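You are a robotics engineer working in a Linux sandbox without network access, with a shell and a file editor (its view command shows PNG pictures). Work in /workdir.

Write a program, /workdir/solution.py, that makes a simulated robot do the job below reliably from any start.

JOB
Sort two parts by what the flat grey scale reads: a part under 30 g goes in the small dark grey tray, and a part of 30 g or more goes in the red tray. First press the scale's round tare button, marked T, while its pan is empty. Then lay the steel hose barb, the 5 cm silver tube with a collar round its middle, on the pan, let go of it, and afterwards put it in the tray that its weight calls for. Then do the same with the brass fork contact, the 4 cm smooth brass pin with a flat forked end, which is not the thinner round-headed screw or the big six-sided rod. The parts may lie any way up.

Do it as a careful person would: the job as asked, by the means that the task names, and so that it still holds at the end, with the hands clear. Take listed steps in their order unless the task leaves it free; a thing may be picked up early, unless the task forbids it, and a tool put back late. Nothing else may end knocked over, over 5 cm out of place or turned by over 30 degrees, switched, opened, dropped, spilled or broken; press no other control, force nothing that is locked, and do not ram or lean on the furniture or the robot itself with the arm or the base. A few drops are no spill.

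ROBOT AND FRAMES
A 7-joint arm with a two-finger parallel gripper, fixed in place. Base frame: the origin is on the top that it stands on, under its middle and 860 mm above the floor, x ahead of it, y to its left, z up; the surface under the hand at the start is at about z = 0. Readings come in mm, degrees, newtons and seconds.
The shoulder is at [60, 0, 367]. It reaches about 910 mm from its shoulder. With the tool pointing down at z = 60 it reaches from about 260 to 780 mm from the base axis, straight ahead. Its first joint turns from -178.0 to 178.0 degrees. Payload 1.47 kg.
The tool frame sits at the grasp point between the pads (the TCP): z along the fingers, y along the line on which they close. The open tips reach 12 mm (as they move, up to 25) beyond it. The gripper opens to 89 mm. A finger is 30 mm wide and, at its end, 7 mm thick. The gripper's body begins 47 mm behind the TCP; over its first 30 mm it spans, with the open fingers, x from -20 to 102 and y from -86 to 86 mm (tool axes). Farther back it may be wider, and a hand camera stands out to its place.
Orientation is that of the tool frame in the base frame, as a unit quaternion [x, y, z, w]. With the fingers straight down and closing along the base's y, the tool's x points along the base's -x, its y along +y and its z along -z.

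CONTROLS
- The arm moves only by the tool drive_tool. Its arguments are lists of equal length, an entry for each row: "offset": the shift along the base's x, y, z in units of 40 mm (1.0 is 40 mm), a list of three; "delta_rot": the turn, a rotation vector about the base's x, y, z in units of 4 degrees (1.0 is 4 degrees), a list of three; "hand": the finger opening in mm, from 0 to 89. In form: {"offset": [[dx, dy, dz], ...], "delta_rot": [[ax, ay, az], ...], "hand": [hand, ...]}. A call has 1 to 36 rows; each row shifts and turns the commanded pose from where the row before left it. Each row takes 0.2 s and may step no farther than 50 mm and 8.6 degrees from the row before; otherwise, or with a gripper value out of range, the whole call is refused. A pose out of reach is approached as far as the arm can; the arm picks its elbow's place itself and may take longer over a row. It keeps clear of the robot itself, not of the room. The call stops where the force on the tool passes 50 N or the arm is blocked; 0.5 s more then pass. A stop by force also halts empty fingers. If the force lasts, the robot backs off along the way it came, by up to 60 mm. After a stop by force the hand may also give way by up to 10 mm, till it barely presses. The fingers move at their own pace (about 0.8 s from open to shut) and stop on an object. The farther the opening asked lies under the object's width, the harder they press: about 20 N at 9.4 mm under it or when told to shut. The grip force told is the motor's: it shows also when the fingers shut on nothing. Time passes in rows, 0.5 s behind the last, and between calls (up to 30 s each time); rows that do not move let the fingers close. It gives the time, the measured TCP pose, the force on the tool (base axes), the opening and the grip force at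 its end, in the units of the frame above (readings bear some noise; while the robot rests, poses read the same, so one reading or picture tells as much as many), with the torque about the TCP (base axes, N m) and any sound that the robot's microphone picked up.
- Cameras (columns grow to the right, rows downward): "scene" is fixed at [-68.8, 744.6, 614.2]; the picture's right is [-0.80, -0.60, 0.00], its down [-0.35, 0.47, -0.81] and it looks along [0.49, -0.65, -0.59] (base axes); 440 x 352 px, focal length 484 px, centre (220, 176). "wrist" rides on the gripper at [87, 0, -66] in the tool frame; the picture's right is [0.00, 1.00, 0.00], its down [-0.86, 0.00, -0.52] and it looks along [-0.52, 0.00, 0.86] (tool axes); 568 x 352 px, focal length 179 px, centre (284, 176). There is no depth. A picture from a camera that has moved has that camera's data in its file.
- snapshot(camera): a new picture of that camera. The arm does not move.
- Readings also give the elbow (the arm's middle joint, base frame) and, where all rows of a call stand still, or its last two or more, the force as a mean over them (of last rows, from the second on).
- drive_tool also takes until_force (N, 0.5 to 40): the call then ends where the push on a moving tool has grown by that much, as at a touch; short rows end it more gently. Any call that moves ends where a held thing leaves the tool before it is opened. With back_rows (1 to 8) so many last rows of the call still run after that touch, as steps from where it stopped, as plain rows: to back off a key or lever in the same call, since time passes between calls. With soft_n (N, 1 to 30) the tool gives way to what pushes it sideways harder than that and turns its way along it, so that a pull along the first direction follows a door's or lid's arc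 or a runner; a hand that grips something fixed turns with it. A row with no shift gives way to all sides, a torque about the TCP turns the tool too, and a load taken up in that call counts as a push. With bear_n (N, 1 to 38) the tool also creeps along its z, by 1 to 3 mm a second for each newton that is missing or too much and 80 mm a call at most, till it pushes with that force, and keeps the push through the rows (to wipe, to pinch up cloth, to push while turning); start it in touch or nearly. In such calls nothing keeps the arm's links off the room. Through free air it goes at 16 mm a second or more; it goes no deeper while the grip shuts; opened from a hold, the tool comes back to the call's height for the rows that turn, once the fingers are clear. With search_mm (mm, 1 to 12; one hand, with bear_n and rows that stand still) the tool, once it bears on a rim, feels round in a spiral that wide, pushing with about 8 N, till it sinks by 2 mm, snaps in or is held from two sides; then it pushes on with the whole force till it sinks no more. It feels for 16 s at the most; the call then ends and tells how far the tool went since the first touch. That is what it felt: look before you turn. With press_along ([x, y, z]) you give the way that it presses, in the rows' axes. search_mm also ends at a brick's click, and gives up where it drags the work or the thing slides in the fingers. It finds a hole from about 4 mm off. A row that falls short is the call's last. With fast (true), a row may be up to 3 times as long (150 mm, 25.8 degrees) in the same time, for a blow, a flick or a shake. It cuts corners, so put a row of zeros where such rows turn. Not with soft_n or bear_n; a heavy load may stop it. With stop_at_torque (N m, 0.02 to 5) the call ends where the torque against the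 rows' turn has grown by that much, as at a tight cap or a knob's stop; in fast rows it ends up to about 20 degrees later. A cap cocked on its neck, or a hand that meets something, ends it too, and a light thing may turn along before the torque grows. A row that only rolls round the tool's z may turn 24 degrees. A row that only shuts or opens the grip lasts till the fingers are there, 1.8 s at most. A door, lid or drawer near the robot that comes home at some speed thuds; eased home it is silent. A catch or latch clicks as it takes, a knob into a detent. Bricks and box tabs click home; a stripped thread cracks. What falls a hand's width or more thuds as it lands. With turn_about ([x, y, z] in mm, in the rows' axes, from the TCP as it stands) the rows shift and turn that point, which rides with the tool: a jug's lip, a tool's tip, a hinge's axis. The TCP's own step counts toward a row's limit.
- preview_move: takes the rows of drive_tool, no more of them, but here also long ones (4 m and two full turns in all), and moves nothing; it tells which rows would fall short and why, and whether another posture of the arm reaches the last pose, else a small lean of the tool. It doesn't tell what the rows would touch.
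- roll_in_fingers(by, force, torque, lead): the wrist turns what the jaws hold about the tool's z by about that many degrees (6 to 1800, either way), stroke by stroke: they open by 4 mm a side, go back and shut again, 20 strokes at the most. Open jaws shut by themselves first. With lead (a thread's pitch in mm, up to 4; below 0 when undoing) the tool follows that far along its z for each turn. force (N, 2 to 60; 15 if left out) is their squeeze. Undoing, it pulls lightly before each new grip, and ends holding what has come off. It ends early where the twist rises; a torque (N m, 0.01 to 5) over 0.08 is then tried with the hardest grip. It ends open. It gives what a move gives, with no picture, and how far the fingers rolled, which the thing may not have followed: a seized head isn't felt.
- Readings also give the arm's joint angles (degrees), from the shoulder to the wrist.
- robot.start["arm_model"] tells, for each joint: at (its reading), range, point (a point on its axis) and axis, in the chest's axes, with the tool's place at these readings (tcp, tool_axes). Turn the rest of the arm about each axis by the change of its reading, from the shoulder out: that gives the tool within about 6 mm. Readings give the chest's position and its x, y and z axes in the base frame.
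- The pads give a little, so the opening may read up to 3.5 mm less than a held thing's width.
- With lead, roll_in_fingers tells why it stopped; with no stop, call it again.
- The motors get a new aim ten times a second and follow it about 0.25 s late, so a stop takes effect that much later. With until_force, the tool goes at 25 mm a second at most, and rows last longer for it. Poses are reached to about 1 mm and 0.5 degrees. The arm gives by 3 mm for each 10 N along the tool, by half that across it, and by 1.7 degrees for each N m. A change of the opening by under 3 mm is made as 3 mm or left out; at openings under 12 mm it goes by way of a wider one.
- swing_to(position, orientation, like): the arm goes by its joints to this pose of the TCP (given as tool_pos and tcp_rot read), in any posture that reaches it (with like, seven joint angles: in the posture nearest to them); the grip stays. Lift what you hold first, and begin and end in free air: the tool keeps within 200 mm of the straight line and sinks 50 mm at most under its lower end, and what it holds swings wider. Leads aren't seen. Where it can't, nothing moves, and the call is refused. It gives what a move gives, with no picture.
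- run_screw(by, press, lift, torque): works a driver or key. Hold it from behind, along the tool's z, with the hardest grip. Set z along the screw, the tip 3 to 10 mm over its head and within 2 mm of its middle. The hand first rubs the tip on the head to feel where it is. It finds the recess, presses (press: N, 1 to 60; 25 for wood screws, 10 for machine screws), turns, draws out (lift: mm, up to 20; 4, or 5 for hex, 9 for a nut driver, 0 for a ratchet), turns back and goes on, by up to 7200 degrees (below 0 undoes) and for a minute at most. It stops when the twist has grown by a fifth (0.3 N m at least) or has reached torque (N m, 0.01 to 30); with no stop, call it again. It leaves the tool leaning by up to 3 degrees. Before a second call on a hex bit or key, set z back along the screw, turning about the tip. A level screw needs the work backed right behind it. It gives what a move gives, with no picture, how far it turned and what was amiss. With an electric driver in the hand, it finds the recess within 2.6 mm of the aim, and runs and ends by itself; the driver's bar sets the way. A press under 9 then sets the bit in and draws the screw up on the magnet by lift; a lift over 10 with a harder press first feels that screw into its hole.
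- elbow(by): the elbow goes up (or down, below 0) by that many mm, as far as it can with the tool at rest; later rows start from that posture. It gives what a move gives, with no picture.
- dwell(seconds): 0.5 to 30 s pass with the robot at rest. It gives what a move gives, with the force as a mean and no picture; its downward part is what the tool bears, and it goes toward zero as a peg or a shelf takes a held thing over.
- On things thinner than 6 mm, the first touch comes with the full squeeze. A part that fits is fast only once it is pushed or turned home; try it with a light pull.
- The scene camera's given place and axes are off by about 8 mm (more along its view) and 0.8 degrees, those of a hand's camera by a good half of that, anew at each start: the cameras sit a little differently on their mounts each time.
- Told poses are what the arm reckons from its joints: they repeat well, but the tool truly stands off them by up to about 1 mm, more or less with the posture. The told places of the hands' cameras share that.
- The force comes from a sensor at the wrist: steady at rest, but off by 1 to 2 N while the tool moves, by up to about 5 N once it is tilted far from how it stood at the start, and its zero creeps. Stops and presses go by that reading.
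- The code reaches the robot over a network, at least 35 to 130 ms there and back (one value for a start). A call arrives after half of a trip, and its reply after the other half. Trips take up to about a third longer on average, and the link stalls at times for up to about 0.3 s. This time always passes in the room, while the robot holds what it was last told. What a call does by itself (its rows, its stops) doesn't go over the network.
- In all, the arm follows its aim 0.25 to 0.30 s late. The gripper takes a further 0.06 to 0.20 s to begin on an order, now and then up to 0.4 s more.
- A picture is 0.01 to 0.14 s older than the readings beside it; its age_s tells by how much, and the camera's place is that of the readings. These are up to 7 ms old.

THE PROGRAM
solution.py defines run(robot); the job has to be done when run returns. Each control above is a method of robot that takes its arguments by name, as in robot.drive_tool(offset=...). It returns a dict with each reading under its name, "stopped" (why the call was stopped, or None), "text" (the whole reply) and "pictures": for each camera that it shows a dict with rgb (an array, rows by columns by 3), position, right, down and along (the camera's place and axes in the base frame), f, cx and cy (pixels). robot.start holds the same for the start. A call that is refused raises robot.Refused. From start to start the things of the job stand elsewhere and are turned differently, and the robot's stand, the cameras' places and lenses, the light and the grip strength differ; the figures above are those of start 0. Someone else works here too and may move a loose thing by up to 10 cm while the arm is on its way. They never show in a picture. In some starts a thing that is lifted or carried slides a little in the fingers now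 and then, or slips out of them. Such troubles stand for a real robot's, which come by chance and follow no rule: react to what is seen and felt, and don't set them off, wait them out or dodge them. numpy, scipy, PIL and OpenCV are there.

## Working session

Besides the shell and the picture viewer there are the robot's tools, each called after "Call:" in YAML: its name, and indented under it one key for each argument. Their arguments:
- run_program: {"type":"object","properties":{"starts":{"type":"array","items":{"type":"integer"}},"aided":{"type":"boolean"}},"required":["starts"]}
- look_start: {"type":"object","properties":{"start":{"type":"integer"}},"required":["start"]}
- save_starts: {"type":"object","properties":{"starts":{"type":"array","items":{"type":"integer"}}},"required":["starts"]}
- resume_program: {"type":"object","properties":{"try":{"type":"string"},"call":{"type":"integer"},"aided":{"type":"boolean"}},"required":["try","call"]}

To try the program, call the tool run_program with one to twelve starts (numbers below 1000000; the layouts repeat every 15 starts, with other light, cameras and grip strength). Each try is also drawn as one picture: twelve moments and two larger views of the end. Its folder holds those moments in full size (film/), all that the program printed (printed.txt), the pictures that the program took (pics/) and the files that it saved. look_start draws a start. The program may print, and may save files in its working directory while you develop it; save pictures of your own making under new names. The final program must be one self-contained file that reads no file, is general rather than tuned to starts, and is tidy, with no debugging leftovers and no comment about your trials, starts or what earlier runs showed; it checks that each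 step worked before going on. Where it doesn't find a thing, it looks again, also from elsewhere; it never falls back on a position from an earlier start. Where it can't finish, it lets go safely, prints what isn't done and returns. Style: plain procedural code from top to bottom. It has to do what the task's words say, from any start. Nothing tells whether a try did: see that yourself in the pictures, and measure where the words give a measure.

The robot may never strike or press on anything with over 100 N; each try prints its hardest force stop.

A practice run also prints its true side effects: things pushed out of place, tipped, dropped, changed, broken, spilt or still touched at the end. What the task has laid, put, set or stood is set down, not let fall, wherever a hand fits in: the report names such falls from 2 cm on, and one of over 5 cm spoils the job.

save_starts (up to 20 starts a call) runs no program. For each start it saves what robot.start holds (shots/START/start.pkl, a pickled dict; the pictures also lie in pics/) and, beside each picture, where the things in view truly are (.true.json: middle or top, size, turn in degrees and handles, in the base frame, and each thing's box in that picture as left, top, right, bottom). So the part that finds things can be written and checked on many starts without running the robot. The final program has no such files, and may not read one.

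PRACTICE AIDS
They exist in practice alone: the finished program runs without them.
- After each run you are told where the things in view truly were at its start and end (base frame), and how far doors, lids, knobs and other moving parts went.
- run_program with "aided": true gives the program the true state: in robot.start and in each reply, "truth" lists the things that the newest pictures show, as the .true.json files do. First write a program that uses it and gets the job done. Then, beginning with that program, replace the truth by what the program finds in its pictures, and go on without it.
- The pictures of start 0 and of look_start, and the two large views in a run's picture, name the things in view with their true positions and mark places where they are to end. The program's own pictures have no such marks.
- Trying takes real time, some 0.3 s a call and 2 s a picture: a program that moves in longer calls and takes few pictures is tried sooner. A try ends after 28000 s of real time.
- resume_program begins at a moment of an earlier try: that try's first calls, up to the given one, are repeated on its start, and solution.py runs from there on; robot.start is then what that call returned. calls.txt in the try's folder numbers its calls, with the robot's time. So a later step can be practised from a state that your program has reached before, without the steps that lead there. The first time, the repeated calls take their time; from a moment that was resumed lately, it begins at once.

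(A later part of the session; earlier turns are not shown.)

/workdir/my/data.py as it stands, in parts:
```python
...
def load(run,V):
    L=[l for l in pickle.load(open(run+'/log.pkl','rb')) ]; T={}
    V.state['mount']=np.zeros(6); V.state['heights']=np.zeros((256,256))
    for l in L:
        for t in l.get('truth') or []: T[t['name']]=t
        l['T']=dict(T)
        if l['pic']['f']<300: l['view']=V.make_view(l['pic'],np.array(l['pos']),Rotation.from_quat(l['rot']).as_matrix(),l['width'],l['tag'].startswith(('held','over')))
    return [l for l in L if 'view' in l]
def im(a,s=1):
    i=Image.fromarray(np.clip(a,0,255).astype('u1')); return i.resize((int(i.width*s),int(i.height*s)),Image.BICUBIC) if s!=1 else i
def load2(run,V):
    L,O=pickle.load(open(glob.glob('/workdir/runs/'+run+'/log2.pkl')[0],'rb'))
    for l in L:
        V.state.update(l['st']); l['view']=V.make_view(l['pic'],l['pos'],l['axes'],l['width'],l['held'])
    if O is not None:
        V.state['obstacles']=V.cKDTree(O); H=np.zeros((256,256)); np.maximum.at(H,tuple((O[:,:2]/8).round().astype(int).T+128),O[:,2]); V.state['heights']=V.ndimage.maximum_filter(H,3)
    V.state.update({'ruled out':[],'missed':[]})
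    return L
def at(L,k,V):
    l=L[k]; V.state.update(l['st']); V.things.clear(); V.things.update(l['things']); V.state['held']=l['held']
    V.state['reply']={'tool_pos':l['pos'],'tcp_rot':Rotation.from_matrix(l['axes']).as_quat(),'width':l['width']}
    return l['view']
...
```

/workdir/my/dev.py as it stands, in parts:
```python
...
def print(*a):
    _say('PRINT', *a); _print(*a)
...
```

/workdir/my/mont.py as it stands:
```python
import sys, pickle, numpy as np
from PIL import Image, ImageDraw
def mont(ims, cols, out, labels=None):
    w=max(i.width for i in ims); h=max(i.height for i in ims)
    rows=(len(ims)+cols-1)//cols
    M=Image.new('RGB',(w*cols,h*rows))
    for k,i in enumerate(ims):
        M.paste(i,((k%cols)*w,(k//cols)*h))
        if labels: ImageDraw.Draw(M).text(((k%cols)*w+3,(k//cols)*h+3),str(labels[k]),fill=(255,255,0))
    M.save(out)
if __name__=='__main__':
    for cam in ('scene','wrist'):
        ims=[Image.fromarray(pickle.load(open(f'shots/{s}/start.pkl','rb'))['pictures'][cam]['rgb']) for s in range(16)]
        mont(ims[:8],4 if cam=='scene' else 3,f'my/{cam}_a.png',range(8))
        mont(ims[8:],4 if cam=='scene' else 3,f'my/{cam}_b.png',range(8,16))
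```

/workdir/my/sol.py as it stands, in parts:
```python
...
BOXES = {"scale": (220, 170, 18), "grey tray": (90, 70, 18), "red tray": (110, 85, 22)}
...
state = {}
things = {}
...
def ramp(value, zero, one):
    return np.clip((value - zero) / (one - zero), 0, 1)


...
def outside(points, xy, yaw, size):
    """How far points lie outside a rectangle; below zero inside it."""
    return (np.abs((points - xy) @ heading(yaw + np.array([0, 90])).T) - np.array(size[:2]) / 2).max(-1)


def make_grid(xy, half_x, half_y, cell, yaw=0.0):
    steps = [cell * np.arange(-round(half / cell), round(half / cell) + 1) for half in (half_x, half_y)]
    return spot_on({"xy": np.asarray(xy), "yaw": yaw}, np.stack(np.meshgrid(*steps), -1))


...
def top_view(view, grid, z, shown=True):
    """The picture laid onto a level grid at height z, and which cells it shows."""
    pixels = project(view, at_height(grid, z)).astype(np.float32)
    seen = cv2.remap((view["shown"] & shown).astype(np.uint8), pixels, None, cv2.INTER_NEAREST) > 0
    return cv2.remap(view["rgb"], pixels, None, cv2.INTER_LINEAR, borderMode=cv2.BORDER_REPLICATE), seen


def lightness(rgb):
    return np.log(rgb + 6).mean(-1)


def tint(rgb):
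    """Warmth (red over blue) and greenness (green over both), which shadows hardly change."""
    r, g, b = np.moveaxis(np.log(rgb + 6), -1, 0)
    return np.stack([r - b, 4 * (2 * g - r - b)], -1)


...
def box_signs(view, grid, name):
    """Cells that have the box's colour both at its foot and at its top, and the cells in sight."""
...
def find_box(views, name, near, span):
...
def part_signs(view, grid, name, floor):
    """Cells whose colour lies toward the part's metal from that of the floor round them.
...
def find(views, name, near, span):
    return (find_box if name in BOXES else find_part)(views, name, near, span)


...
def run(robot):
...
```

Call:
run_program:
  starts: [55,56,57,58,59]

```text
start 55: the program ran to its end; ended at 241 s after 168 calls; force stops 0; side effects: none; picture: runs/014_start55/film.png
truly, at the start (base frame, mm): parts scale tare button middle [275.0, 411.0, 19.0], slid to -0.0 (shut 0.0, open 2.0); steel hose barb middle [286.0, 215.0, 9.0], turned -135.0 degrees; parts scale pan top [387.0, 376.0, 18.0], turned -135.0 degrees; count tray top [348.0, 164.0, 4.0], turned -21.0 degrees; brass fork contact middle [551.0, 325.0, 6.0], turned -135.0 degrees; reject tray top [556.0, 168.0, 4.0], turned 104.0 degrees; grey counting tray middle [348.0, 164.0, 9.0], turned -21.0 degrees; power switch of the dryer middle [497.0, 62.0, 150.0], turned to 9.0 degrees (shut 9.0, open -9.0); parts scale middle [375.0, 389.0, 9.0], turned -135.0 degrees; threaded nickel sleeve middle [529.0, 193.0, 12.0], turned 124.0 degrees; heat dial of the dryer middle [392.0, -34.0, 155.0], turned to -90.0 degrees (shut -90.0, open 90.0); vice jaw middle [113.0, 311.0, 70.0], slid to 0.0 (shut 0.0, open 80.0); red tray for rejects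 middle [556.0, 168.0, 11.0], turned 104.0 degrees; drawer of the parts dryer middle [444.0, -41.0, 59.0], slid to 0.0 (shut 0.0, open 160.0); start key of the dryer middle [351.0, -89.0, 152.0], slid to -0.0 (shut 0.0, open 2.0); pen middle [648.0, 306.0, 5.0], turned -131.0 degrees
truly, at the end (base frame, mm): parts scale tare button middle [275.0, 411.0, 19.0], slid to -0.0 (shut 0.0, open 2.0); steel hose barb middle [350.0, 162.0, 13.0], turned 157.0 degrees; parts scale pan top [387.0, 376.0, 18.0], turned -135.0 degrees; count tray top [348.0, 164.0, 4.0], turned -21.0 degrees; brass fork contact middle [560.0, 151.0, 10.0], turned -76.0 degrees; reject tray top [556.0, 168.0, 4.0], turned 104.0 degrees; parts scale middle [375.0, 389.0, 9.0], turned -135.0 degrees; power switch of the dryer middle [497.0, 62.0, 150.0], turned to 9.0 degrees (shut 9.0, open -9.0); grey counting tray middle [348.0, 164.0, 9.0], turned -21.0 degrees; threaded nickel sleeve middle [529.0, 193.0, 12.0], turned 124.0 degrees; red tray for rejects middle [556.0, 168.0, 11.0], turned 104.0 degrees; heat dial of the dryer middle [392.0, -34.0, 155.0], turned to -90.0 degrees (shut -90.0, open 90.0); vice jaw middle [113.0, 311.0, 70.0], slid to 0.0 (shut 0.0, open 80.0); pen middle [648.0, 306.0, 5.0], turned -131.0 degrees; batch card middle [694.0, 253.0, 0.0], turned -131.0 degrees; drawer of the parts dryer middle [444.0, -41.0, 59.0], slid to 0.0 (shut 0.0, open 160.0)
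truly, parts that move: parts scale tare button slides from 0 (shut) to 2 (open) mm: -0 at the start, -0 to 1.4 on the way, -0 at the end; power switch of the dryer turns from 9 (shut) to -9 (open) degrees: 9 at the start, 9 to 9 on the way, 9 at the end; heat dial of the dryer turns from -90 (shut) to 90 (open) degrees: -90 at the start, -90 to -90 on the way, -90 at the end; vice jaw slides from 0 (shut) to 80 (open) mm: 0 at the start, 0 to 0 on the way, 0 at the end; drawer of the parts dryer slides from 0 (shut) to 160 (open) mm: 0 at the start, 0 to 0 on the way, 0 at the end; start key of the dryer slides from 0 (shut) to 2 (open) mm: -0 at the start, -0 to -0 on the way, -0 at the end; ram of the tester slides from 0 (shut) to 76 (open) mm: -0 at the start, -0 to -0 on the way, -0 at the end; zero key of the tester slides from 0 (shut) to 2 (open) mm: -0 at the start, -0 to -0 on the way, -0 at the end
The hose barb weighs 25 g.
Trying again: the grey tray doesn't show where it was.
The hose barb lies in the grey tray.
The fork contact weighs 36 g.
The fork contact lies in the red tray.
time 241.0 pictures 37

start 56: the program ran to its end; ended at 239 s after 181 calls; force stops 0; side effects: none; picture: runs/014_start56/film.png
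truly, at the start (base frame, mm): parts scale tare button middle [310.0, 446.0, 19.0], slid to -0.0 (shut 0.0, open 2.0); steel hose barb middle [322.0, 251.0, 9.0], turned -135.0 degrees; parts scale pan top [423.0, 412.0, 18.0], turned -135.0 degrees; count tray top [468.0, 214.0, 4.0], turned -45.0 degrees; brass fork contact middle [587.0, 361.0, 6.0], turned -135.0 degrees; reject tray top [610.0, 183.0, 4.0], turned -136.0 degrees; vice jaw middle [148.0, 347.0, 70.0], slid to 0.0 (shut 0.0, open 80.0); parts scale middle [410.0, 424.0, 9.0], turned -135.0 degrees; vice screw bar middle [95.0, 400.0, 46.0], turned to 0.0 degrees (shut 0.0, open 200.0); grey counting tray middle [468.0, 214.0, 9.0], turned -45.0 degrees; power switch of the dryer middle [532.0, 97.0, 150.0], turned to 9.0 degrees (shut 9.0, open -9.0); heat dial of the dryer middle [427.0, 1.0, 155.0], turned to -90.0 degrees (shut -90.0, open 90.0); red tray for rejects middle [610.0, 183.0, 11.0], turned -136.0 degrees; drawer of the parts dryer middle [479.0, -6.0, 59.0], slid to 0.0 (shut 0.0, open 160.0)
truly, at the end (base frame, mm): parts scale tare button middle [310.0, 446.0, 19.0], slid to -0.0 (shut 0.0, open 2.0); steel hose barb middle [470.0, 211.0, 13.0], turned -45.0 degrees; parts scale pan top [423.0, 412.0, 18.0], turned -135.0 degrees; count tray top [468.0, 214.0, 4.0], turned -45.0 degrees; brass fork contact middle [617.0, 188.0, 10.0], turned -103.0 degrees; reject tray top [610.0, 183.0, 4.0], turned -136.0 degrees; power switch of the dryer middle [532.0, 97.0, 150.0], turned to 9.0 degrees (shut 9.0, open -9.0); grey counting tray middle [468.0, 214.0, 9.0], turned -45.0 degrees; parts scale middle [410.0, 424.0, 9.0], turned -135.0 degrees; heat dial of the dryer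 middle [427.0, 1.0, 155.0], turned to -90.0 degrees (shut -90.0, open 90.0); vice jaw middle [148.0, 347.0, 70.0], slid to 0.0 (shut 0.0, open 80.0); red tray for rejects middle [610.0, 183.0, 11.0], turned -136.0 degrees; threaded nickel sleeve middle [603.0, 148.0, 12.0], turned -116.0 degrees; start key of the dryer middle [386.0, -54.0, 152.0], slid to -0.0 (shut 0.0, open 2.0); drawer of the parts dryer middle [479.0, -6.0, 59.0], slid to 0.0 (shut 0.0, open 160.0); zero key of the tester middle [770.0, 228.0, 217.0], slid to -0.0 (shut 0.0, open 2.0)
truly, parts that move: parts scale tare button slides from 0 (shut) to 2 (open) mm: -0 at the start, -0 to 1.4 on the way, -0 at the end; vice jaw slides from 0 (shut) to 80 (open) mm: 0 at the start, 0 to 0 on the way, 0 at the end; vice screw bar turns from 0 (shut) to 200 (open) degrees: 0 at the start, 0 to 0 on the way, 0 at the end; power switch of the dryer turns from 9 (shut) to -9 (open) degrees: 9 at the start, 9 to 9 on the way, 9 at the end; heat dial of the dryer turns from -90 (shut) to 90 (open) degrees: -90 at the start, -90 to -90 on the way, -90 at the end; drawer of the parts dryer slides from 0 (shut) to 160 (open) mm: 0 at the start, 0 to 0 on the way, 0 at the end; zero key of the tester slides from 0 (shut) to 2 (open) mm: -0 at the start, -0 to -0 on the way, -0 at the end; start key of the dryer slides from 0 (shut) to 2 (open) mm: -0 at the start, -0 to -0 on the way, -0 at the end
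The hose barb weighs 25 g.
The hose barb lies in the grey tray.
Trying again: the fork contact doesn't show where it was.
The fork contact weighs 36 g.
Trying again: the red tray doesn't show where it was.
The fork contact lies in the red tray.
time 239.3 pictures 40

start 57: the program ran to its end; ended at 223 s after 162 calls; force stops 0; side effects: none; picture: runs/014_start57/film.png
truly, at the start (base frame, mm): parts scale tare button middle [275.0, 411.0, 19.0], slid to -0.0 (shut 0.0, open 2.0); steel hose barb middle [286.0, 215.0, 9.0], turned -135.0 degrees; parts scale pan top [387.0, 376.0, 18.0], turned -135.0 degrees; count tray top [298.0, 35.0, 4.0], turned -150.0 degrees; brass fork contact middle [552.0, 325.0, 6.0], turned -135.0 degrees; reject tray top [497.0, 248.0, 4.0], turned -130.0 degrees; power switch of the dryer middle [497.0, 62.0, 150.0], turned to 9.0 degrees (shut 9.0, open -9.0); red tray for rejects middle [497.0, 248.0, 11.0], turned -130.0 degrees; heat dial of the dryer middle [392.0, -34.0, 155.0], turned to -90.0 degrees (shut -90.0, open 90.0); parts scale middle [375.0, 389.0, 9.0], turned -135.0 degrees; ram of the tester middle [774.0, 159.0, 238.0], slid to -0.0 (shut 0.0, open 76.0); pen middle [648.0, 306.0, 5.0], turned -131.0 degrees; drawer of the parts dryer middle [444.0, -41.0, 59.0], slid to 0.0 (shut 0.0, open 160.0); batch card middle [694.0, 253.0, 0.0], turned -131.0 degrees; grey counting tray middle [298.0, 35.0, 9.0], turned -150.0 degrees; parts dryer middle [505.0, -102.0, 103.0], turned -135.0 degrees
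truly, at the end (base frame, mm): parts scale tare button middle [275.0, 411.0, 19.0], slid to -0.0 (shut 0.0, open 2.0); steel hose barb middle [291.0, 30.0, 13.0], turned -150.0 degrees; parts scale pan top [387.0, 376.0, 18.0], turned -135.0 degrees; count tray top [298.0, 36.0, 4.0], turned -150.0 degrees; brass fork contact middle [504.0, 255.0, 10.0], turned -127.0 degrees; reject tray top [497.0, 248.0, 4.0], turned -129.0 degrees; parts scale middle [375.0, 389.0, 9.0], turned -135.0 degrees; red tray for rejects middle [497.0, 248.0, 11.0], turned -129.0 degrees; threaded nickel sleeve middle [493.0, 212.0, 12.0], turned -109.0 degrees; power switch of the dryer middle [497.0, 62.0, 150.0], turned to 9.0 degrees (shut 9.0, open -9.0); vice jaw middle [113.0, 311.0, 70.0], slid to 0.0 (shut 0.0, open 80.0); heat dial of the dryer middle [392.0, -34.0, 155.0], turned to -90.0 degrees (shut -90.0, open 90.0); pen middle [648.0, 306.0, 5.0], turned -131.0 degrees; grey counting tray middle [298.0, 36.0, 9.0], turned -150.0 degrees; vice screw bar middle [60.0, 364.0, 46.0], turned to 0.0 degrees (shut 0.0, open 200.0); batch card middle [694.0, 253.0, 0.0], turned -131.0 degrees
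truly, parts that move: parts scale tare button slides from 0 (shut) to 2 (open) mm: -0 at the start, -0 to 1.4 on the way, -0 at the end; power switch of the dryer turns from 9 (shut) to -9 (open) degrees: 9 at the start, 9 to 9 on the way, 9 at the end; heat dial of the dryer turns from -90 (shut) to 90 (open) degrees: -90 at the start, -90 to -90 on the way, -90 at the end; ram of the tester slides from 0 (shut) to 76 (open) mm: -0 at the start, -0 to -0 on the way, -0 at the end; drawer of the parts dryer slides from 0 (shut) to 160 (open) mm: 0 at the start, 0 to 0 on the way, 0 at the end; vice jaw slides from 0 (shut) to 80 (open) mm: 0 at the start, 0 to 0 on the way, 0 at the end; vice screw bar turns from 0 (shut) to 200 (open) degrees: 0 at the start, 0 to 0 on the way, 0 at the end; start key of the dryer slides from 0 (shut) to 2 (open) mm: -0 at the start, -0 to -0 on the way, -0 at the end
The hose barb weighs 25 g.
The hose barb lies in the grey tray.
The fork contact weighs 36 g.
The fork contact lies in the red tray.
time 222.5 pictures 36

start 58: the program ran to its end; ended at 237 s after 178 calls; force stops 0; side effects: none; picture: runs/014_start58/film.png
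truly, at the start (base frame, mm): parts scale tare button middle [310.0, 446.0, 19.0], slid to -0.0 (shut 0.0, open 2.0); steel hose barb middle [322.0, 251.0, 9.0], turned -135.0 degrees; parts scale pan top [423.0, 412.0, 18.0], turned -135.0 degrees; count tray top [391.0, 145.0, 4.0], turned -89.0 degrees; brass fork contact middle [587.0, 361.0, 6.0], turned -135.0 degrees; reject tray top [503.0, 230.0, 4.0], turned 119.0 degrees; vice jaw middle [148.0, 347.0, 70.0], slid to 0.0 (shut 0.0, open 80.0); vice screw bar middle [95.0, 400.0, 46.0], turned to 0.0 degrees (shut 0.0, open 200.0); parts scale middle [410.0, 424.0, 9.0], turned -135.0 degrees; grey counting tray middle [391.0, 145.0, 9.0], turned -89.0 degrees; red tray for rejects middle [503.0, 230.0, 11.0], turned 119.0 degrees
truly, at the end (base frame, mm): parts scale tare button middle [310.0, 446.0, 19.0], slid to -0.0 (shut 0.0, open 2.0); steel hose barb middle [393.0, 138.0, 13.0], turned -90.0 degrees; parts scale pan top [423.0, 412.0, 18.0], turned -135.0 degrees; count tray top [391.0, 145.0, 4.0], turned -89.0 degrees; brass fork contact middle [515.0, 221.0, 10.0], turned -144.0 degrees; reject tray top [503.0, 230.0, 4.0], turned 119.0 degrees; threaded nickel sleeve middle [471.0, 246.0, 12.0], turned 139.0 degrees; parts scale middle [410.0, 424.0, 9.0], turned -135.0 degrees; power switch of the dryer middle [532.0, 97.0, 150.0], turned to 9.0 degrees (shut 9.0, open -9.0); red tray for rejects middle [503.0, 230.0, 11.0], turned 119.0 degrees; grey counting tray middle [391.0, 145.0, 9.0], turned -89.0 degrees; vice jaw middle [148.0, 347.0, 70.0], slid to 0.0 (shut 0.0, open 80.0); heat dial of the dryer middle [427.0, 1.0, 155.0], turned to -90.0 degrees (shut -90.0, open 90.0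); vice screw bar middle [95.0, 400.0, 46.0], turned to 0.0 degrees (shut 0.0, open 200.0); start key of the dryer middle [386.0, -54.0, 152.0], slid to -0.0 (shut 0.0, open 2.0); drawer of the parts dryer middle [479.0, -6.0, 59.0], slid to 0.0 (shut 0.0, open 160.0)
truly, parts that move: parts scale tare button slides from 0 (shut) to 2 (open) mm: -0 at the start, -0 to 1.4 on the way, -0 at the end; vice jaw slides from 0 (shut) to 80 (open) mm: 0 at the start, 0 to 0 on the way, 0 at the end; vice screw bar turns from 0 (shut) to 200 (open) degrees: 0 at the start, 0 to 0 on the way, 0 at the end; power switch of the dryer turns from 9 (shut) to -9 (open) degrees: 9 at the start, 9 to 9 on the way, 9 at the end; heat dial of the dryer turns from -90 (shut) to 90 (open) degrees: -90 at the start, -90 to -90 on the way, -90 at the end; start key of the dryer slides from 0 (shut) to 2 (open) mm: -0 at the start, -0 to -0 on the way, -0 at the end; drawer of the parts dryer slides from 0 (shut) to 160 (open) mm: 0 at the start, 0 to 0 on the way, 0 at the end; zero key of the tester slides from 0 (shut) to 2 (open) mm: -0 at the start, -0 to -0 on the way, -0 at the end
The hose barb weighs 25 g.
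The hose barb lies in the grey tray.
The fork contact weighs 36 g.
Trying again: the fork contact slipped out of the fingers.
The fork contact lies in the red tray.
time 236.8 pictures 39

start 59: the program ran to its end; ended at 290 s after 201 calls; force stops 0; side effects: none; picture: runs/014_start59/film.png
truly, at the start (base frame, mm): parts scale tare button middle [310.0, 517.0, 19.0], slid to -0.0 (shut 0.0, open 2.0); steel hose barb middle [322.0, 321.0, 9.0], turned -135.0 degrees; parts scale pan top [423.0, 482.0, 18.0], turned -135.0 degrees; count tray top [434.0, 198.0, 4.0], turned 56.0 degrees; brass fork contact middle [587.0, 431.0, 6.0], turned -135.0 degrees; reject tray top [545.0, 320.0, 4.0], turned 77.0 degrees; parts dryer middle [540.0, 4.0, 103.0], turned -135.0 degrees; heat dial of the dryer middle [427.0, 72.0, 155.0], turned to -90.0 degrees (shut -90.0, open 90.0); start key of the dryer middle [386.0, 17.0, 152.0], slid to -0.0 (shut 0.0, open 2.0); drawer of the parts dryer middle [479.0, 65.0, 59.0], slid to 0.0 (shut 0.0, open 160.0); power switch of the dryer middle [532.0, 168.0, 150.0], turned to 9.0 degrees (shut 9.0, open -9.0); grey counting tray middle [434.0, 198.0, 9.0], turned 56.0 degrees; parts dryer plug middle [840.0, 8.0, 170.0], turned -135.0 degrees; lever of the compression tester middle [819.0, 180.0, 335.0], turned to -0.0 degrees (shut 0.0, open 110.0); red tray for rejects middle [545.0, 320.0, 11.0], turned 77.0 degrees; zero key of the tester middle [770.0, 299.0, 217.0], slid to -0.0 (shut 0.0, open 2.0)
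truly, at the end (base frame, mm): parts scale tare button middle [310.0, 517.0, 19.0], slid to -0.0 (shut 0.0, open 2.0); steel hose barb middle [438.0, 200.0, 13.0], turned -144.0 degrees; parts scale pan top [423.0, 482.0, 18.0], turned -135.0 degrees; count tray top [434.0, 198.0, 4.0], turned 56.0 degrees; brass fork contact middle [543.0, 306.0, 10.0], turned 172.0 degrees; reject tray top [545.0, 320.0, 4.0], turned 77.0 degrees; power switch of the dryer middle [532.0, 168.0, 150.0], turned to 9.0 degrees (shut 9.0, open -9.0); vice jaw middle [148.0, 417.0, 70.0], slid to 0.0 (shut 0.0, open 80.0); parts scale middle [410.0, 495.0, 9.0], turned -135.0 degrees; heat dial of the dryer middle [427.0, 72.0, 155.0], turned to -90.0 degrees (shut -90.0, open 90.0); threaded nickel sleeve middle [532.0, 354.0, 12.0], turned 97.0 degrees; grey counting tray middle [434.0, 198.0, 9.0], turned 56.0 degrees; red tray for rejects middle [545.0, 320.0, 11.0], turned 77.0 degrees; start key of the dryer middle [386.0, 17.0, 152.0], slid to -0.0 (shut 0.0, open 2.0); vice screw bar middle [95.0, 470.0, 46.0], turned to 0.0 degrees (shut 0.0, open 200.0); drawer of the parts dryer middle [479.0, 65.0, 59.0], slid to 0.0 (shut 0.0, open 160.0)
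truly, parts that move: parts scale tare button slides from 0 (shut) to 2 (open) mm: -0 at the start, -0 to 1.4 on the way, -0 at the end; heat dial of the dryer turns from -90 (shut) to 90 (open) degrees: -90 at the start, -90 to -90 on the way, -90 at the end; start key of the dryer slides from 0 (shut) to 2 (open) mm: -0 at the start, -0 to -0 on the way, -0 at the end; drawer of the parts dryer slides from 0 (shut) to 160 (open) mm: 0 at the start, 0 to 0 on the way, 0 at the end; power switch of the dryer turns from 9 (shut) to -9 (open) degrees: 9 at the start, 9 to 9 on the way, 9 at the end; lever of the compression tester turns from 0 (shut) to 110 (open) degrees: -0 at the start, -0 to -0 on the way, -0 at the end; zero key of the tester slides from 0 (shut) to 2 (open) mm: -0 at the start, -0 to -0 on the way, -0 at the end; ram of the tester slides from 0 (shut) to 76 (open) mm: -0 at the start, -0 to -0 on the way, -0 at the end
Trying again: the hose barb doesn't show where it was.
The hose barb weighs 25 g.
The hose barb lies in the grey tray.
Trying again: the fork contact slipped out of the fingers.
The fork contact weighs 36 g.
Trying again: the red tray doesn't show where it was.
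The fork contact lies in the red tray.
time 290.3 pictures 44
```

```bash
cd /workdir/my; for r in 55 56 58 59; do echo "== $r"; python3 tr.py 014_start$r | grep -B2 -A5 "Trying" | cut -c1-260; done; for r in 55 56 57 58 59; do echo $r; grep -o "clear -\?[0-9]*" ../runs/014_start$r/trace.txt | sort -k2 -n | head -4 | tr '\n' ' '; grep FIND_ ../runs/014_start$r/trace.txt | awk '{for(i=1;i<=NF;i++) if($i ~ /^-?0\.[0-9][0-9]$/){printf "%s ",$i; break}}'; echo; done
```

```text
== 55
 PLAN_PLACE grey tray 350.5 162.2 31.7 -21. 
 >350,162,68,-21; #24 FIND_BOX grey tray 0.13 356.8 158.7 50 
 PRINT Trying again: the grey tray doesnt show where it was.
 >295,194,68,-30; #25 FIND_BOX grey tray 0.77 346.8 163.7 159 
 PLAN_PLACE grey tray 350.5 162.2 31.7 -21. 
 >350,162,68,-21; >350,162,40,-21 g4 =z39.9 F-0.2; >350,162,28,-21 g2 =z31.8 F0.7 STOP; (z31.8 w30.0 F0.4) >350,162,88,-21; >350,162,130,-21; >309,186,130,-30; #26 FIND_PART hose barb 0.77 352.8 160.7 159 grey tray 
 PRINT The hose barb lies in the grey tray.
 >511,350,130,-30; #27 FIND_PART fork contact 0.76 552.4 325.4 50 bench 
== 56
 PLAN_GRIP fork contact ((588.3, 359.8, 26.5 , 50. ), 34, 12) 
 >588,360,130,50; >588,360,76,50; #27 FIND_PART fork contact 0.10 649.4 299.9 47 bench 
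 PRINT Trying again: the fork contact doesnt show where it was.
 >588,359,130,50; >555,326,130,45; #28 FIND_PART fork contact 0.60 524.4 327.9 39 bench 
 >557,309,130,150; #29 FIND_PART fork contact 0.76 525.4 327.9 46 bench 
 PLAN_GRIP fork contact ((525.3, 327.8, 26.5 , 46. ), 34, 12) 
 >525,328,130,46; >525,328,76,46; #30 FIND_PART fork contact 0.66 525.4 326.9 42 bench 
 >525,328,26,46 g4 =z27.3 F-0.1; (z27.3 w13.3 F-0.1) >525,328,68,46; >422,412,68,45; #31 FIND_BOX scale 0.77 412.4 424.9 314 
--
 PLAN_PLACE red tray 622.1 188.6 31.1 -46. 
 >595,207,69,-46 c28; >622,189,69,-46 c21; #37 FIND_BOX red tray 0.24 609. 183.2 43 
 PRINT Trying again: the red tray doesnt show where it was.
 >595,207,68,-46 c21; >568,226,68,-45 c28; #38 FIND_BOX red tray 0.84 610.7 183.2 44 
 PLAN_PLACE red tray 616.4 188.7 31.1 74. 
 >568,226,68,14; >616,189,68,74; >616,189,39,74 g4 =z38.2 F-0.6; >616,189,27,74 g2 =z31.0 F0.2 STOP; (z30.9 w25.5 F-0.2) >616,189,88,74; >617,189,130,74; >575,213,130,22; >575,213,130,-30; #39 FIND_PART fork contact 0.67 614.7 188.2 73 red tray 
 PRINT The fork contact lies in the red tray.
 >575,213,260,-30; >407,290,260,35;
== 58
 PLAN_GRIP fork contact ((425.7, 410.3, 44.5 , 48. ), 34, 12) 
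 >426,410,110,48; >426,410,94,48; #32 FIND_PART fork contact 0.72 424.7 411.3 42 scale 
 >426,410,44,48 g4 =z44.7 F-0.2; (z44.6 w13.3 F0.2) >426,410,68,48; >453,198,68,30 STOP; PRINT Trying again: the fork contact slipped out of the fingers.
 >426,406,130,48; >392,373,130,45; #33 FIND_PART fork contact 0.59 423.7 404.3 56 scale 
 >457,385,130,150 J3=36; #34 FIND_PART fork contact 0.67 421.7 403.3 56 scale 
 PLAN_GRIP fork contact ((421.7, 403.3, 44.5 , 56. ), 34, 12) 
 >422,403,130,56; >422,403,94,56; #35 FIND_PART fork contact 0.75 422.7 405.3 52 scale 
 >422,403,44,56 g4 =z45.3 F0.0; (z45.2 w13.7 F0.1) >422,403,68,56; >453,198,68,30; #36 FIND_BOX red tray 0.86 504.7 228.6 120 
== 59
 PLAN_GRIP hose barb ((324.6, 321.3, 26.6 , 45. ), 40, 18) 
 >325,321,130,45; >325,321,77,45; #17 FIND_PART hose barb 0.36 350.7 383.4 39 bench 
 PRINT Trying again: the hose barb doesnt show where it was.
 >324,322,130,45; >291,288,130,45; #18 FIND_PART hose barb 0.56 354.7 385.4 43 bench 
 >388,366,130,150; #19 FIND_PART hose barb 0.77 359.7 387.4 42 bench 
 PLAN_GRIP hose barb ((359.6, 387.3, 26.6 , 42. ), 40, 18) 
 >360,387,130,42; >360,387,77,42; #20 FIND_PART hose barb 0.74 357.7 388.4 45 bench 
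 >360,387,27,42 g4 =z27.6 F0.1; (z27.2 w17.9 F0.3) >360,387,68,42; >424,483,68,45; #21 FIND_BOX scale 0.76 414.3 496.1 314 
--
 PLAN_GRIP fork contact ((588.6, 430.3, 26.5 , 46. ), 34, 12) 
 >589,430,130,46; >589,430,76,46; #30 FIND_PART fork contact 0.79 587.7 430.4 42 bench 
 >589,430,26,46 g4 =z25.9 F0.1; (z26.4 w13.6 F0.8) >589,430,68,46 STOP; PRINT Trying again: the fork contact slipped out of the fingers.
 >588,430,130,46; >555,396,130,45; #31 FIND_PART fork contact 0.77 589. 429.7 45 bench 
 >622,411,130,150; #32 FIND_PART fork contact 0.73 673. 333.7 138 bench 
 >623,411,180,150; >648,360,180,-90; >673,310,180,-90 c24; #33 FIND_PART fork contact 0.64 590. 433.7 46 bench 
 PLAN_GRIP fork contact ((590. , 433.7 , 26.5, 46. ), 34, 12) 
 >632,372,179,-90 c23; >590,434,179,46; >590,434,76,46; #34 FIND_PART fork contact 0.72 589. 428.7 42 bench 
--
 PLAN_PLACE red tray 544.9 309.3 31.6 2. 
 >545,309,68,2; #41 FIND_BOX red tray 0.34 544.3 321.1 78 
 PRINT Trying again: the red tray doesnt show where it was.
 >488,321,68,0; #42 FIND_BOX red tray 0.85 547.7 321.1 77 
 PLAN_PLACE red tray 544.0 305.4 31.6 -13. 
 >544,306,68,-13; >544,306,40,-13 g4 =z40.5 F-0.3; >544,306,28,-13 g2 =z35.6 F-0.1 STOP; >544,306,28,-13 g3 =z33.9 F-0.2 STOP; (z34.2 w25.6 F0.0) >544,306,88,-13; >544,305,130,-13; >498,318,130,-15; #43 FIND_PART fork contact 0.67 542.7 307.1 166 red tray 
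 PRINT The fork contact lies in the red tray.
 >499,318,260,-15; >358,349,260,44;
55
clear 20 clear 21 clear 25 clear 25 0.61 0.89 0.74 0.61 0.88 0.70 0.63 0.77 0.04 -0.02 0.78 0.70 0.73 0.75 0.65 0.61 0.13 0.77 0.77 0.76 0.76 0.72 0.64 0.67 0.82 0.89 0.66 
56
clear 19 clear 19 clear 21 clear 21 0.70 0.88 0.78 0.78 0.84 0.71 0.66 0.77 0.02 -0.02 0.79 0.71 0.77 0.77 0.75 0.88 0.61 0.67 0.73 0.10 0.60 0.76 0.66 0.77 0.66 0.66 0.84 0.24 0.84 0.67 
57
clear 13 clear 13 clear 18 clear 21 0.87 0.77 0.75 0.36 0.86 0.68 0.65 0.75 0.01 -0.02 0.79 0.75 0.70 0.80 0.78 0.71 0.45 0.62 0.79 0.78 0.72 0.66 0.70 0.87 0.62 0.69 
58
clear 19 clear 19 clear 34 clear 35 0.77 0.87 0.78 0.74 0.86 0.68 0.65 0.77 0.01 -0.02 0.79 0.72 0.71 0.74 0.81 0.82 0.63 0.51 0.72 0.78 0.72 0.66 0.72 0.59 0.67 0.75 0.86 0.65 0.65 
59
clear 23 clear 24 clear 27 clear 29 0.80 0.83 0.80 0.76 0.85 0.69 0.73 0.78 -0.00 -0.02 0.79 0.36 0.56 0.77 0.74 0.76 0.76 0.70 0.84 0.62 0.72 0.69 0.79 0.77 0.73 0.64 0.72 0.75 0.69 0.66 0.88 0.34 0.85 0.67 
```

```bash
cd /workdir/my; cat > show2.py <<'E'
from data import *
ims=[];tags=[]
for a in sys.argv[1:]:
    r,ks=a.split(':'); L,_=pickle.load(open(glob.glob('/workdir/runs/*_start'+r+'/log2.pkl')[-1],'rb'))
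    for k in ks.split(','): ims.append(im(L[int(k)]['pic']['rgb'])); tags.append(r+':'+k)
mont(ims,3,'v.png',tags)
E
python3 show2.py 59:32,41 55:24 57:1,4,7
```

```text
(no output)
```

View /workdir/my/v.png

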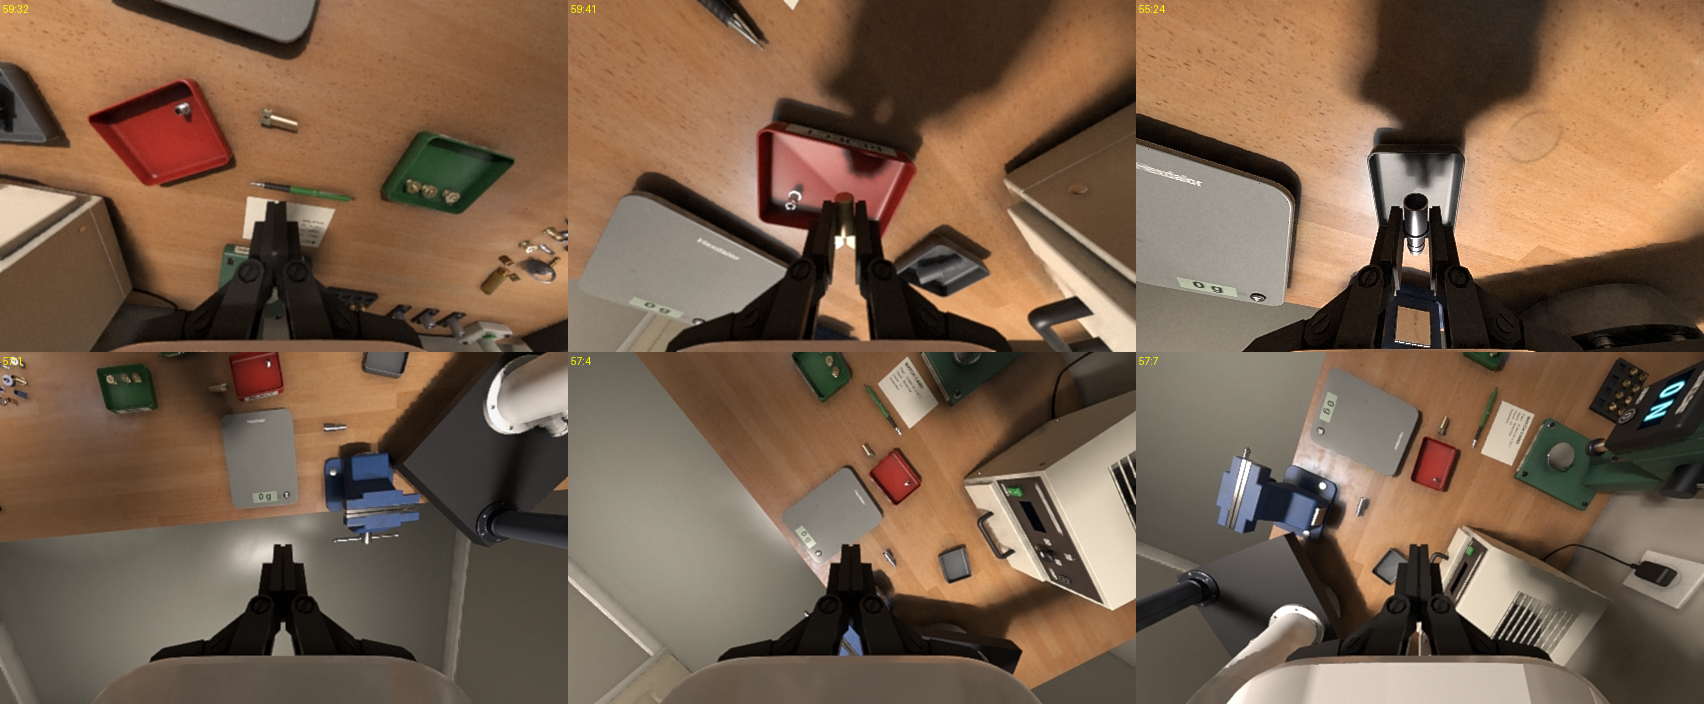

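```bash
cd /workdir/my; cat > t19.py <<'E'
from data import *
import sol as V
# usage: run:k:name:floor:x:y
ims=[];tags=[]
for a in sys.argv[1:]:
    r,k,name,floor,x,y=a.split(':'); L=load2('*_start'+r,V); name={'f':'fork contact','b':'hose barb','g':'grey tray','r':'red tray'}[name]
    ks=[int(j) for j in k.split(',')]
    vs=[at(L,j,V) for j in ks]
    if ks[-1]<13: at(L,13,V)
    near=np.array([float(x),float(y)]); g=V.make_grid(near,130,130,1)
    for v in vs:
        if name in V.PARTS: s,seen=V.part_signs(v,g,name,{'b':'bench','s':'scale','g':'grey tray','r':'red tray'}[floor])
        else: s,seen=V.box_signs(v,g,name)
        rgb,_=V.top_view(v,g,5)
        ims+= [im(rgb),im(np.dstack([s*seen*255,s*seen*255,(1-seen)*160+s*seen*255]))]; tags+=[a,'']
    print(a,V.find(vs,name,near,130))
mont(ims,6,'v.png',tags)
E
python3 t19.py 59:32:f:b:630:390 57:1,4,7,10:g:b:298:35; grep -n "FIND_BOX" ../runs/014_start57/trace.txt | head -8
```

```text
59:32:f:b:630:390 {'score': np.float32(0.7508526), 'xy': array([591., 430.]), 'yaw': np.int64(45), 'floor': 'bench'}
57:1,4,7,10:g:b:298:35 {'score': np.float32(0.3570878), 'xy': array([301.33,  35.  ]), 'yaw': np.int64(30)}
5:   6.1 FIND_BOX ['scale'] 0.87 [375.2 392.6] 315  (0.2s)
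6:   6.1 FIND_BOX ['red tray'] 0.77 [500.2 252.6] 50  (0.1s)
44:  42.4 FIND_BOX ['scale'] 0.75 [373.1 387.6] 315  (0.3s)
45:  42.4 FIND_BOX ['grey tray'] 0.36 [303.1  36. ] 30  (0.2s)
46:  42.4 FIND_BOX ['red tray'] 0.86 [498.1 246. ] 51  (0.2s)
55:  52.8 FIND_BOX ['scale'] 0.75 [373.1 389.3] 315  (0.2s)
104:  90.7 FIND_BOX ['scale'] 0.70 [379.8 391. ] 314  (0.2s)
150: 127.1 FIND_BOX ['grey tray'] 0.71 [298.1  34.3] 31  (0.1s)
```

View /workdir/my/v.png

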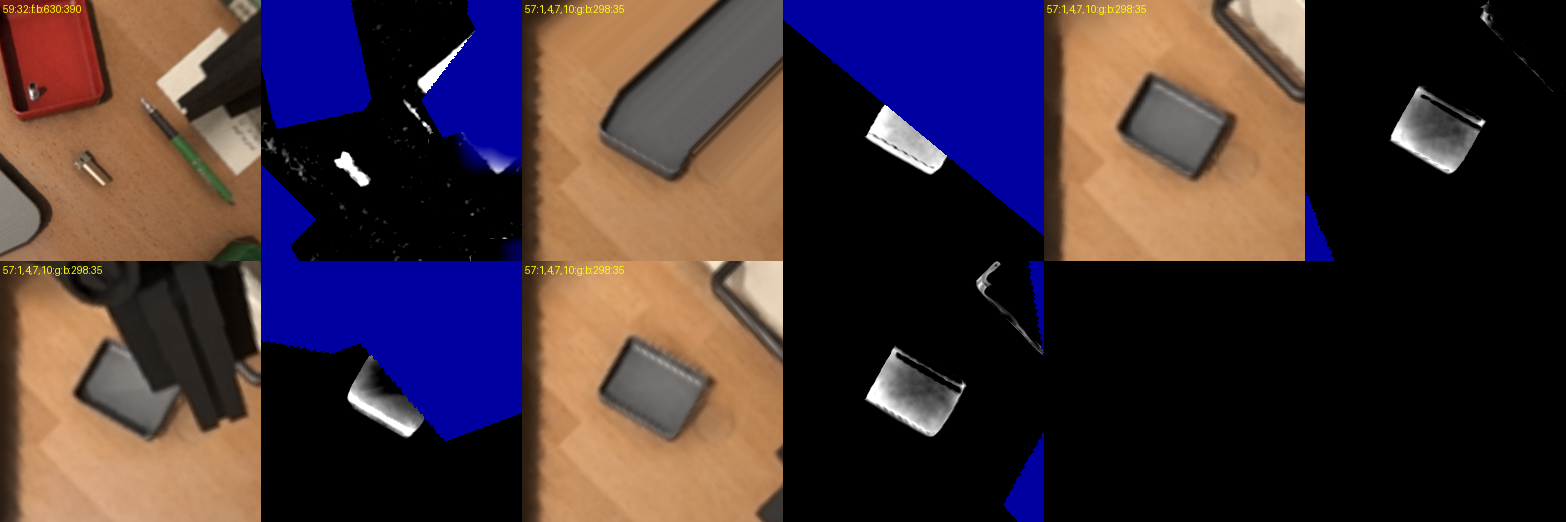

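```bash
cd /workdir/my; cat > t20.py <<'E'
from data import *
import sol as V
from multiprocessing import Pool
import cv2; cv2.setNumThreads(1)
orig=V.box_signs
def variant(lo,hi):
    def box_signs(view, grid, name):
        layers = []
        for z in (0, V.BOXES[name][2]):
            rgb, seen = V.top_view(view, grid, z)
            warmth, green = np.moveaxis(V.tint(rgb) - V.state["grey"], -1, 0)
            signs = V.ramp(warmth, 0.35, 0.1) * V.ramp(np.abs(green), 1.3, 0.9) * V.ramp(warmth, -0.5, -0.3)
            signs *= V.ramp(V.lightness(rgb) - V.state["light"], hi, lo)
            if MASK is not None: signs*= np.linalg.norm(grid-MASK,axis=-1)>60
            sc=V.things['scale']
            if lo>0: signs*= V.outside(grid,sc['xy'],sc['yaw'],V.BOXES['scale'])>0
            layers.append((signs, seen))
        return np.min(layers, 0)
    return box_signs
def one(run):
    global MASK
    L=load2(run,V); true=L[-1]['things']['grey tray']; out=run[4:]+' '
    close=[k for k,l in enumerate(L) if l['held']=='hose barb' and np.linalg.norm(l['pos'][:2]-true['xy'])<90]
    for lo,hi in ((0,.3),(.15,.45),(.3,.6),(.5,.9)):
        V.box_signs=variant(lo,hi); at(L,13,V); vs=[L[k]['view'] for k in (1,4,7,10)]
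        MASK=None; a=V.find_box(vs,'grey tray',V.state['centre'],400); MASK=true['xy']; b=V.find_box(vs,'grey tray',V.state['centre'],400); MASK=None
        out+='| %.2f(%.0f) f%.2f@%d,%d '%(a['score'],np.linalg.norm(a['xy']-true['xy']),b['score'],*b['xy'])
        for k in close:
            c=V.find_box([at(L,k,V)],'grey tray',true['xy'],60); out+='%.2f(%.0f) '%(c['score'],np.linalg.norm(c['xy']-true['xy']))
    return out
if __name__=='__main__':
    runs=[r.split('/')[-2] for r in sorted(glob.glob('/workdir/runs/01[1-9]*/log2.pkl'))]
    with Pool(4) as p: print('\n'.join(p.map(one,runs)))
E
nproc; time python3 t20.py
```

```text
2
start0 | 0.68(4) f0.31@7,275 0.79(3) 0.60(3) | 0.77(4) f0.30@8,276 0.80(3) 0.62(3) | 0.78(4) f0.29@303,566 0.79(4) 0.62(3) | 0.78(4) f0.48@727,296 0.70(3) 0.62(3) 
start1 | 0.63(2) f0.27@51,27 0.71(0) 0.48(0) | 0.74(2) f0.31@356,622 0.89(0) 0.50(0) | 0.76(2) f0.29@346,610 0.89(0) 0.50(0) | 0.75(2) f0.48@734,305 0.81(0) 0.50(0) 
start2 | 0.62(4) f0.33@490,412 0.68(0) 0.58(2) | 0.69(2) f0.26@61,27 0.86(0) 0.60(2) | 0.70(2) f0.25@61,27 0.88(2) 0.61(2) | 0.70(2) f0.45@728,297 0.83(2) 0.61(2) 
start3 | 0.81(2) f0.34@45,310 0.88(0) 0.57(0) | 0.81(2) f0.32@47,311 0.86(0) 0.56(5) | 0.81(2) f0.28@47,311 0.81(0) 0.56(5) | 0.81(2) f0.52@760,331 0.75(0) 0.56(5) 
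start5 | 0.67(2) f0.29@3,280 0.82(0) 0.64(0) | 0.79(2) f0.28@10,274 0.90(0) 0.67(0) | 0.82(2) f0.28@363,622 0.86(2) 0.68(0) | 0.82(2) f0.47@730,297 0.74(2) 0.68(0) 
start49 | 0.70(2) f0.28@52,27 0.74(0) 0.63(2) | 0.78(2) f0.28@52,27 0.88(0) 0.64(2) | 0.79(2) f0.28@52,29 0.86(0) 0.64(2) | 0.79(2) f0.49@729,297 0.76(0) 0.64(2) 
start51 | 0.62(2) f0.28@46,36 0.69(0) 0.54(0) | 0.73(2) f0.32@786,147 0.90(2) 0.56(0) | 0.77(3) f0.33@786,147 0.91(2) 0.57(0) | 0.76(3) f0.39@702,269 0.84(2) 0.57(0) 
start52 | 0.68(5) f0.27@457,376 0.84(0) 0.58(3) | 0.75(4) f0.26@59,26 0.89(0) 0.58(3) | 0.77(4) f0.26@59,26 0.88(0) 0.58(3) | 0.77(4) f0.43@699,261 0.76(0) 0.58(3) 
start53 | 0.82(2) f0.40@527,449 0.84(0) 0.70(2) | 0.85(2) f0.30@52,315 0.87(0) 0.70(2) | 0.85(2) f0.32@770,340 0.84(0) 0.70(2) | 0.85(2) f0.57@770,339 0.72(0) 0.70(2) 
start54 | 0.55(4) f0.26@56,27 0.58(0) 0.62(2) | 0.74(2) f0.25@146,353 0.83(0) 0.67(2) | 0.77(2) f0.26@146,355 0.89(0) 0.69(2) | 0.78(2) f0.39@702,272 0.82(0) 0.69(2) 
start55 | 0.61(4) f0.28@55,27 0.61(0) 0.13(11) 0.77(0) | 0.74(4) f0.28@55,27 0.88(0) 0.16(7) 0.80(0) | 0.76(4) f0.29@346,607 0.90(0) 0.21(7) 0.80(0) | 0.76(4) f0.42@696,263 0.80(0) 0.34(8) 0.69(0) 
start56 | 0.78(2) f0.27@54,26 0.88(0) 0.61(0) | 0.82(2) f0.31@369,629 0.90(0) 0.62(0) | 0.82(2) f0.29@357,618 0.86(2) 0.62(0) | 0.82(2) f0.52@729,298 0.77(0) 0.62(0) 
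start57 | 0.36(5) f0.24@64,22 0.71(0) 0.45(4) | 0.61(4) f0.24@64,24 0.80(0) 0.59(2) | 0.72(2) f0.29@459,720 0.85(0) 0.63(2) | 0.73(2) f0.33@696,264 0.81(0) 0.57(8) 
start58 | 0.74(2) f0.43@491,410 0.82(0) 0.63(2) | 0.78(0) f0.28@11,275 0.90(2) 0.63(2) | 0.78(0) f0.28@736,305 0.86(2) 0.63(2) | 0.78(0) f0.59@729,295 0.76(2) 0.63(2) 
start59 | 0.76(2) f0.34@12,347 0.84(0) 0.62(2) | 0.80(2) f0.32@14,347 0.85(2) 0.62(2) | 0.81(2) f0.29@14,347 0.80(2) 0.62(2) | 0.81(2) f0.51@729,367 0.69(2) 0.62(2) 
real	0m18.671s
user	0m35.476s
sys	0m0.976s
```

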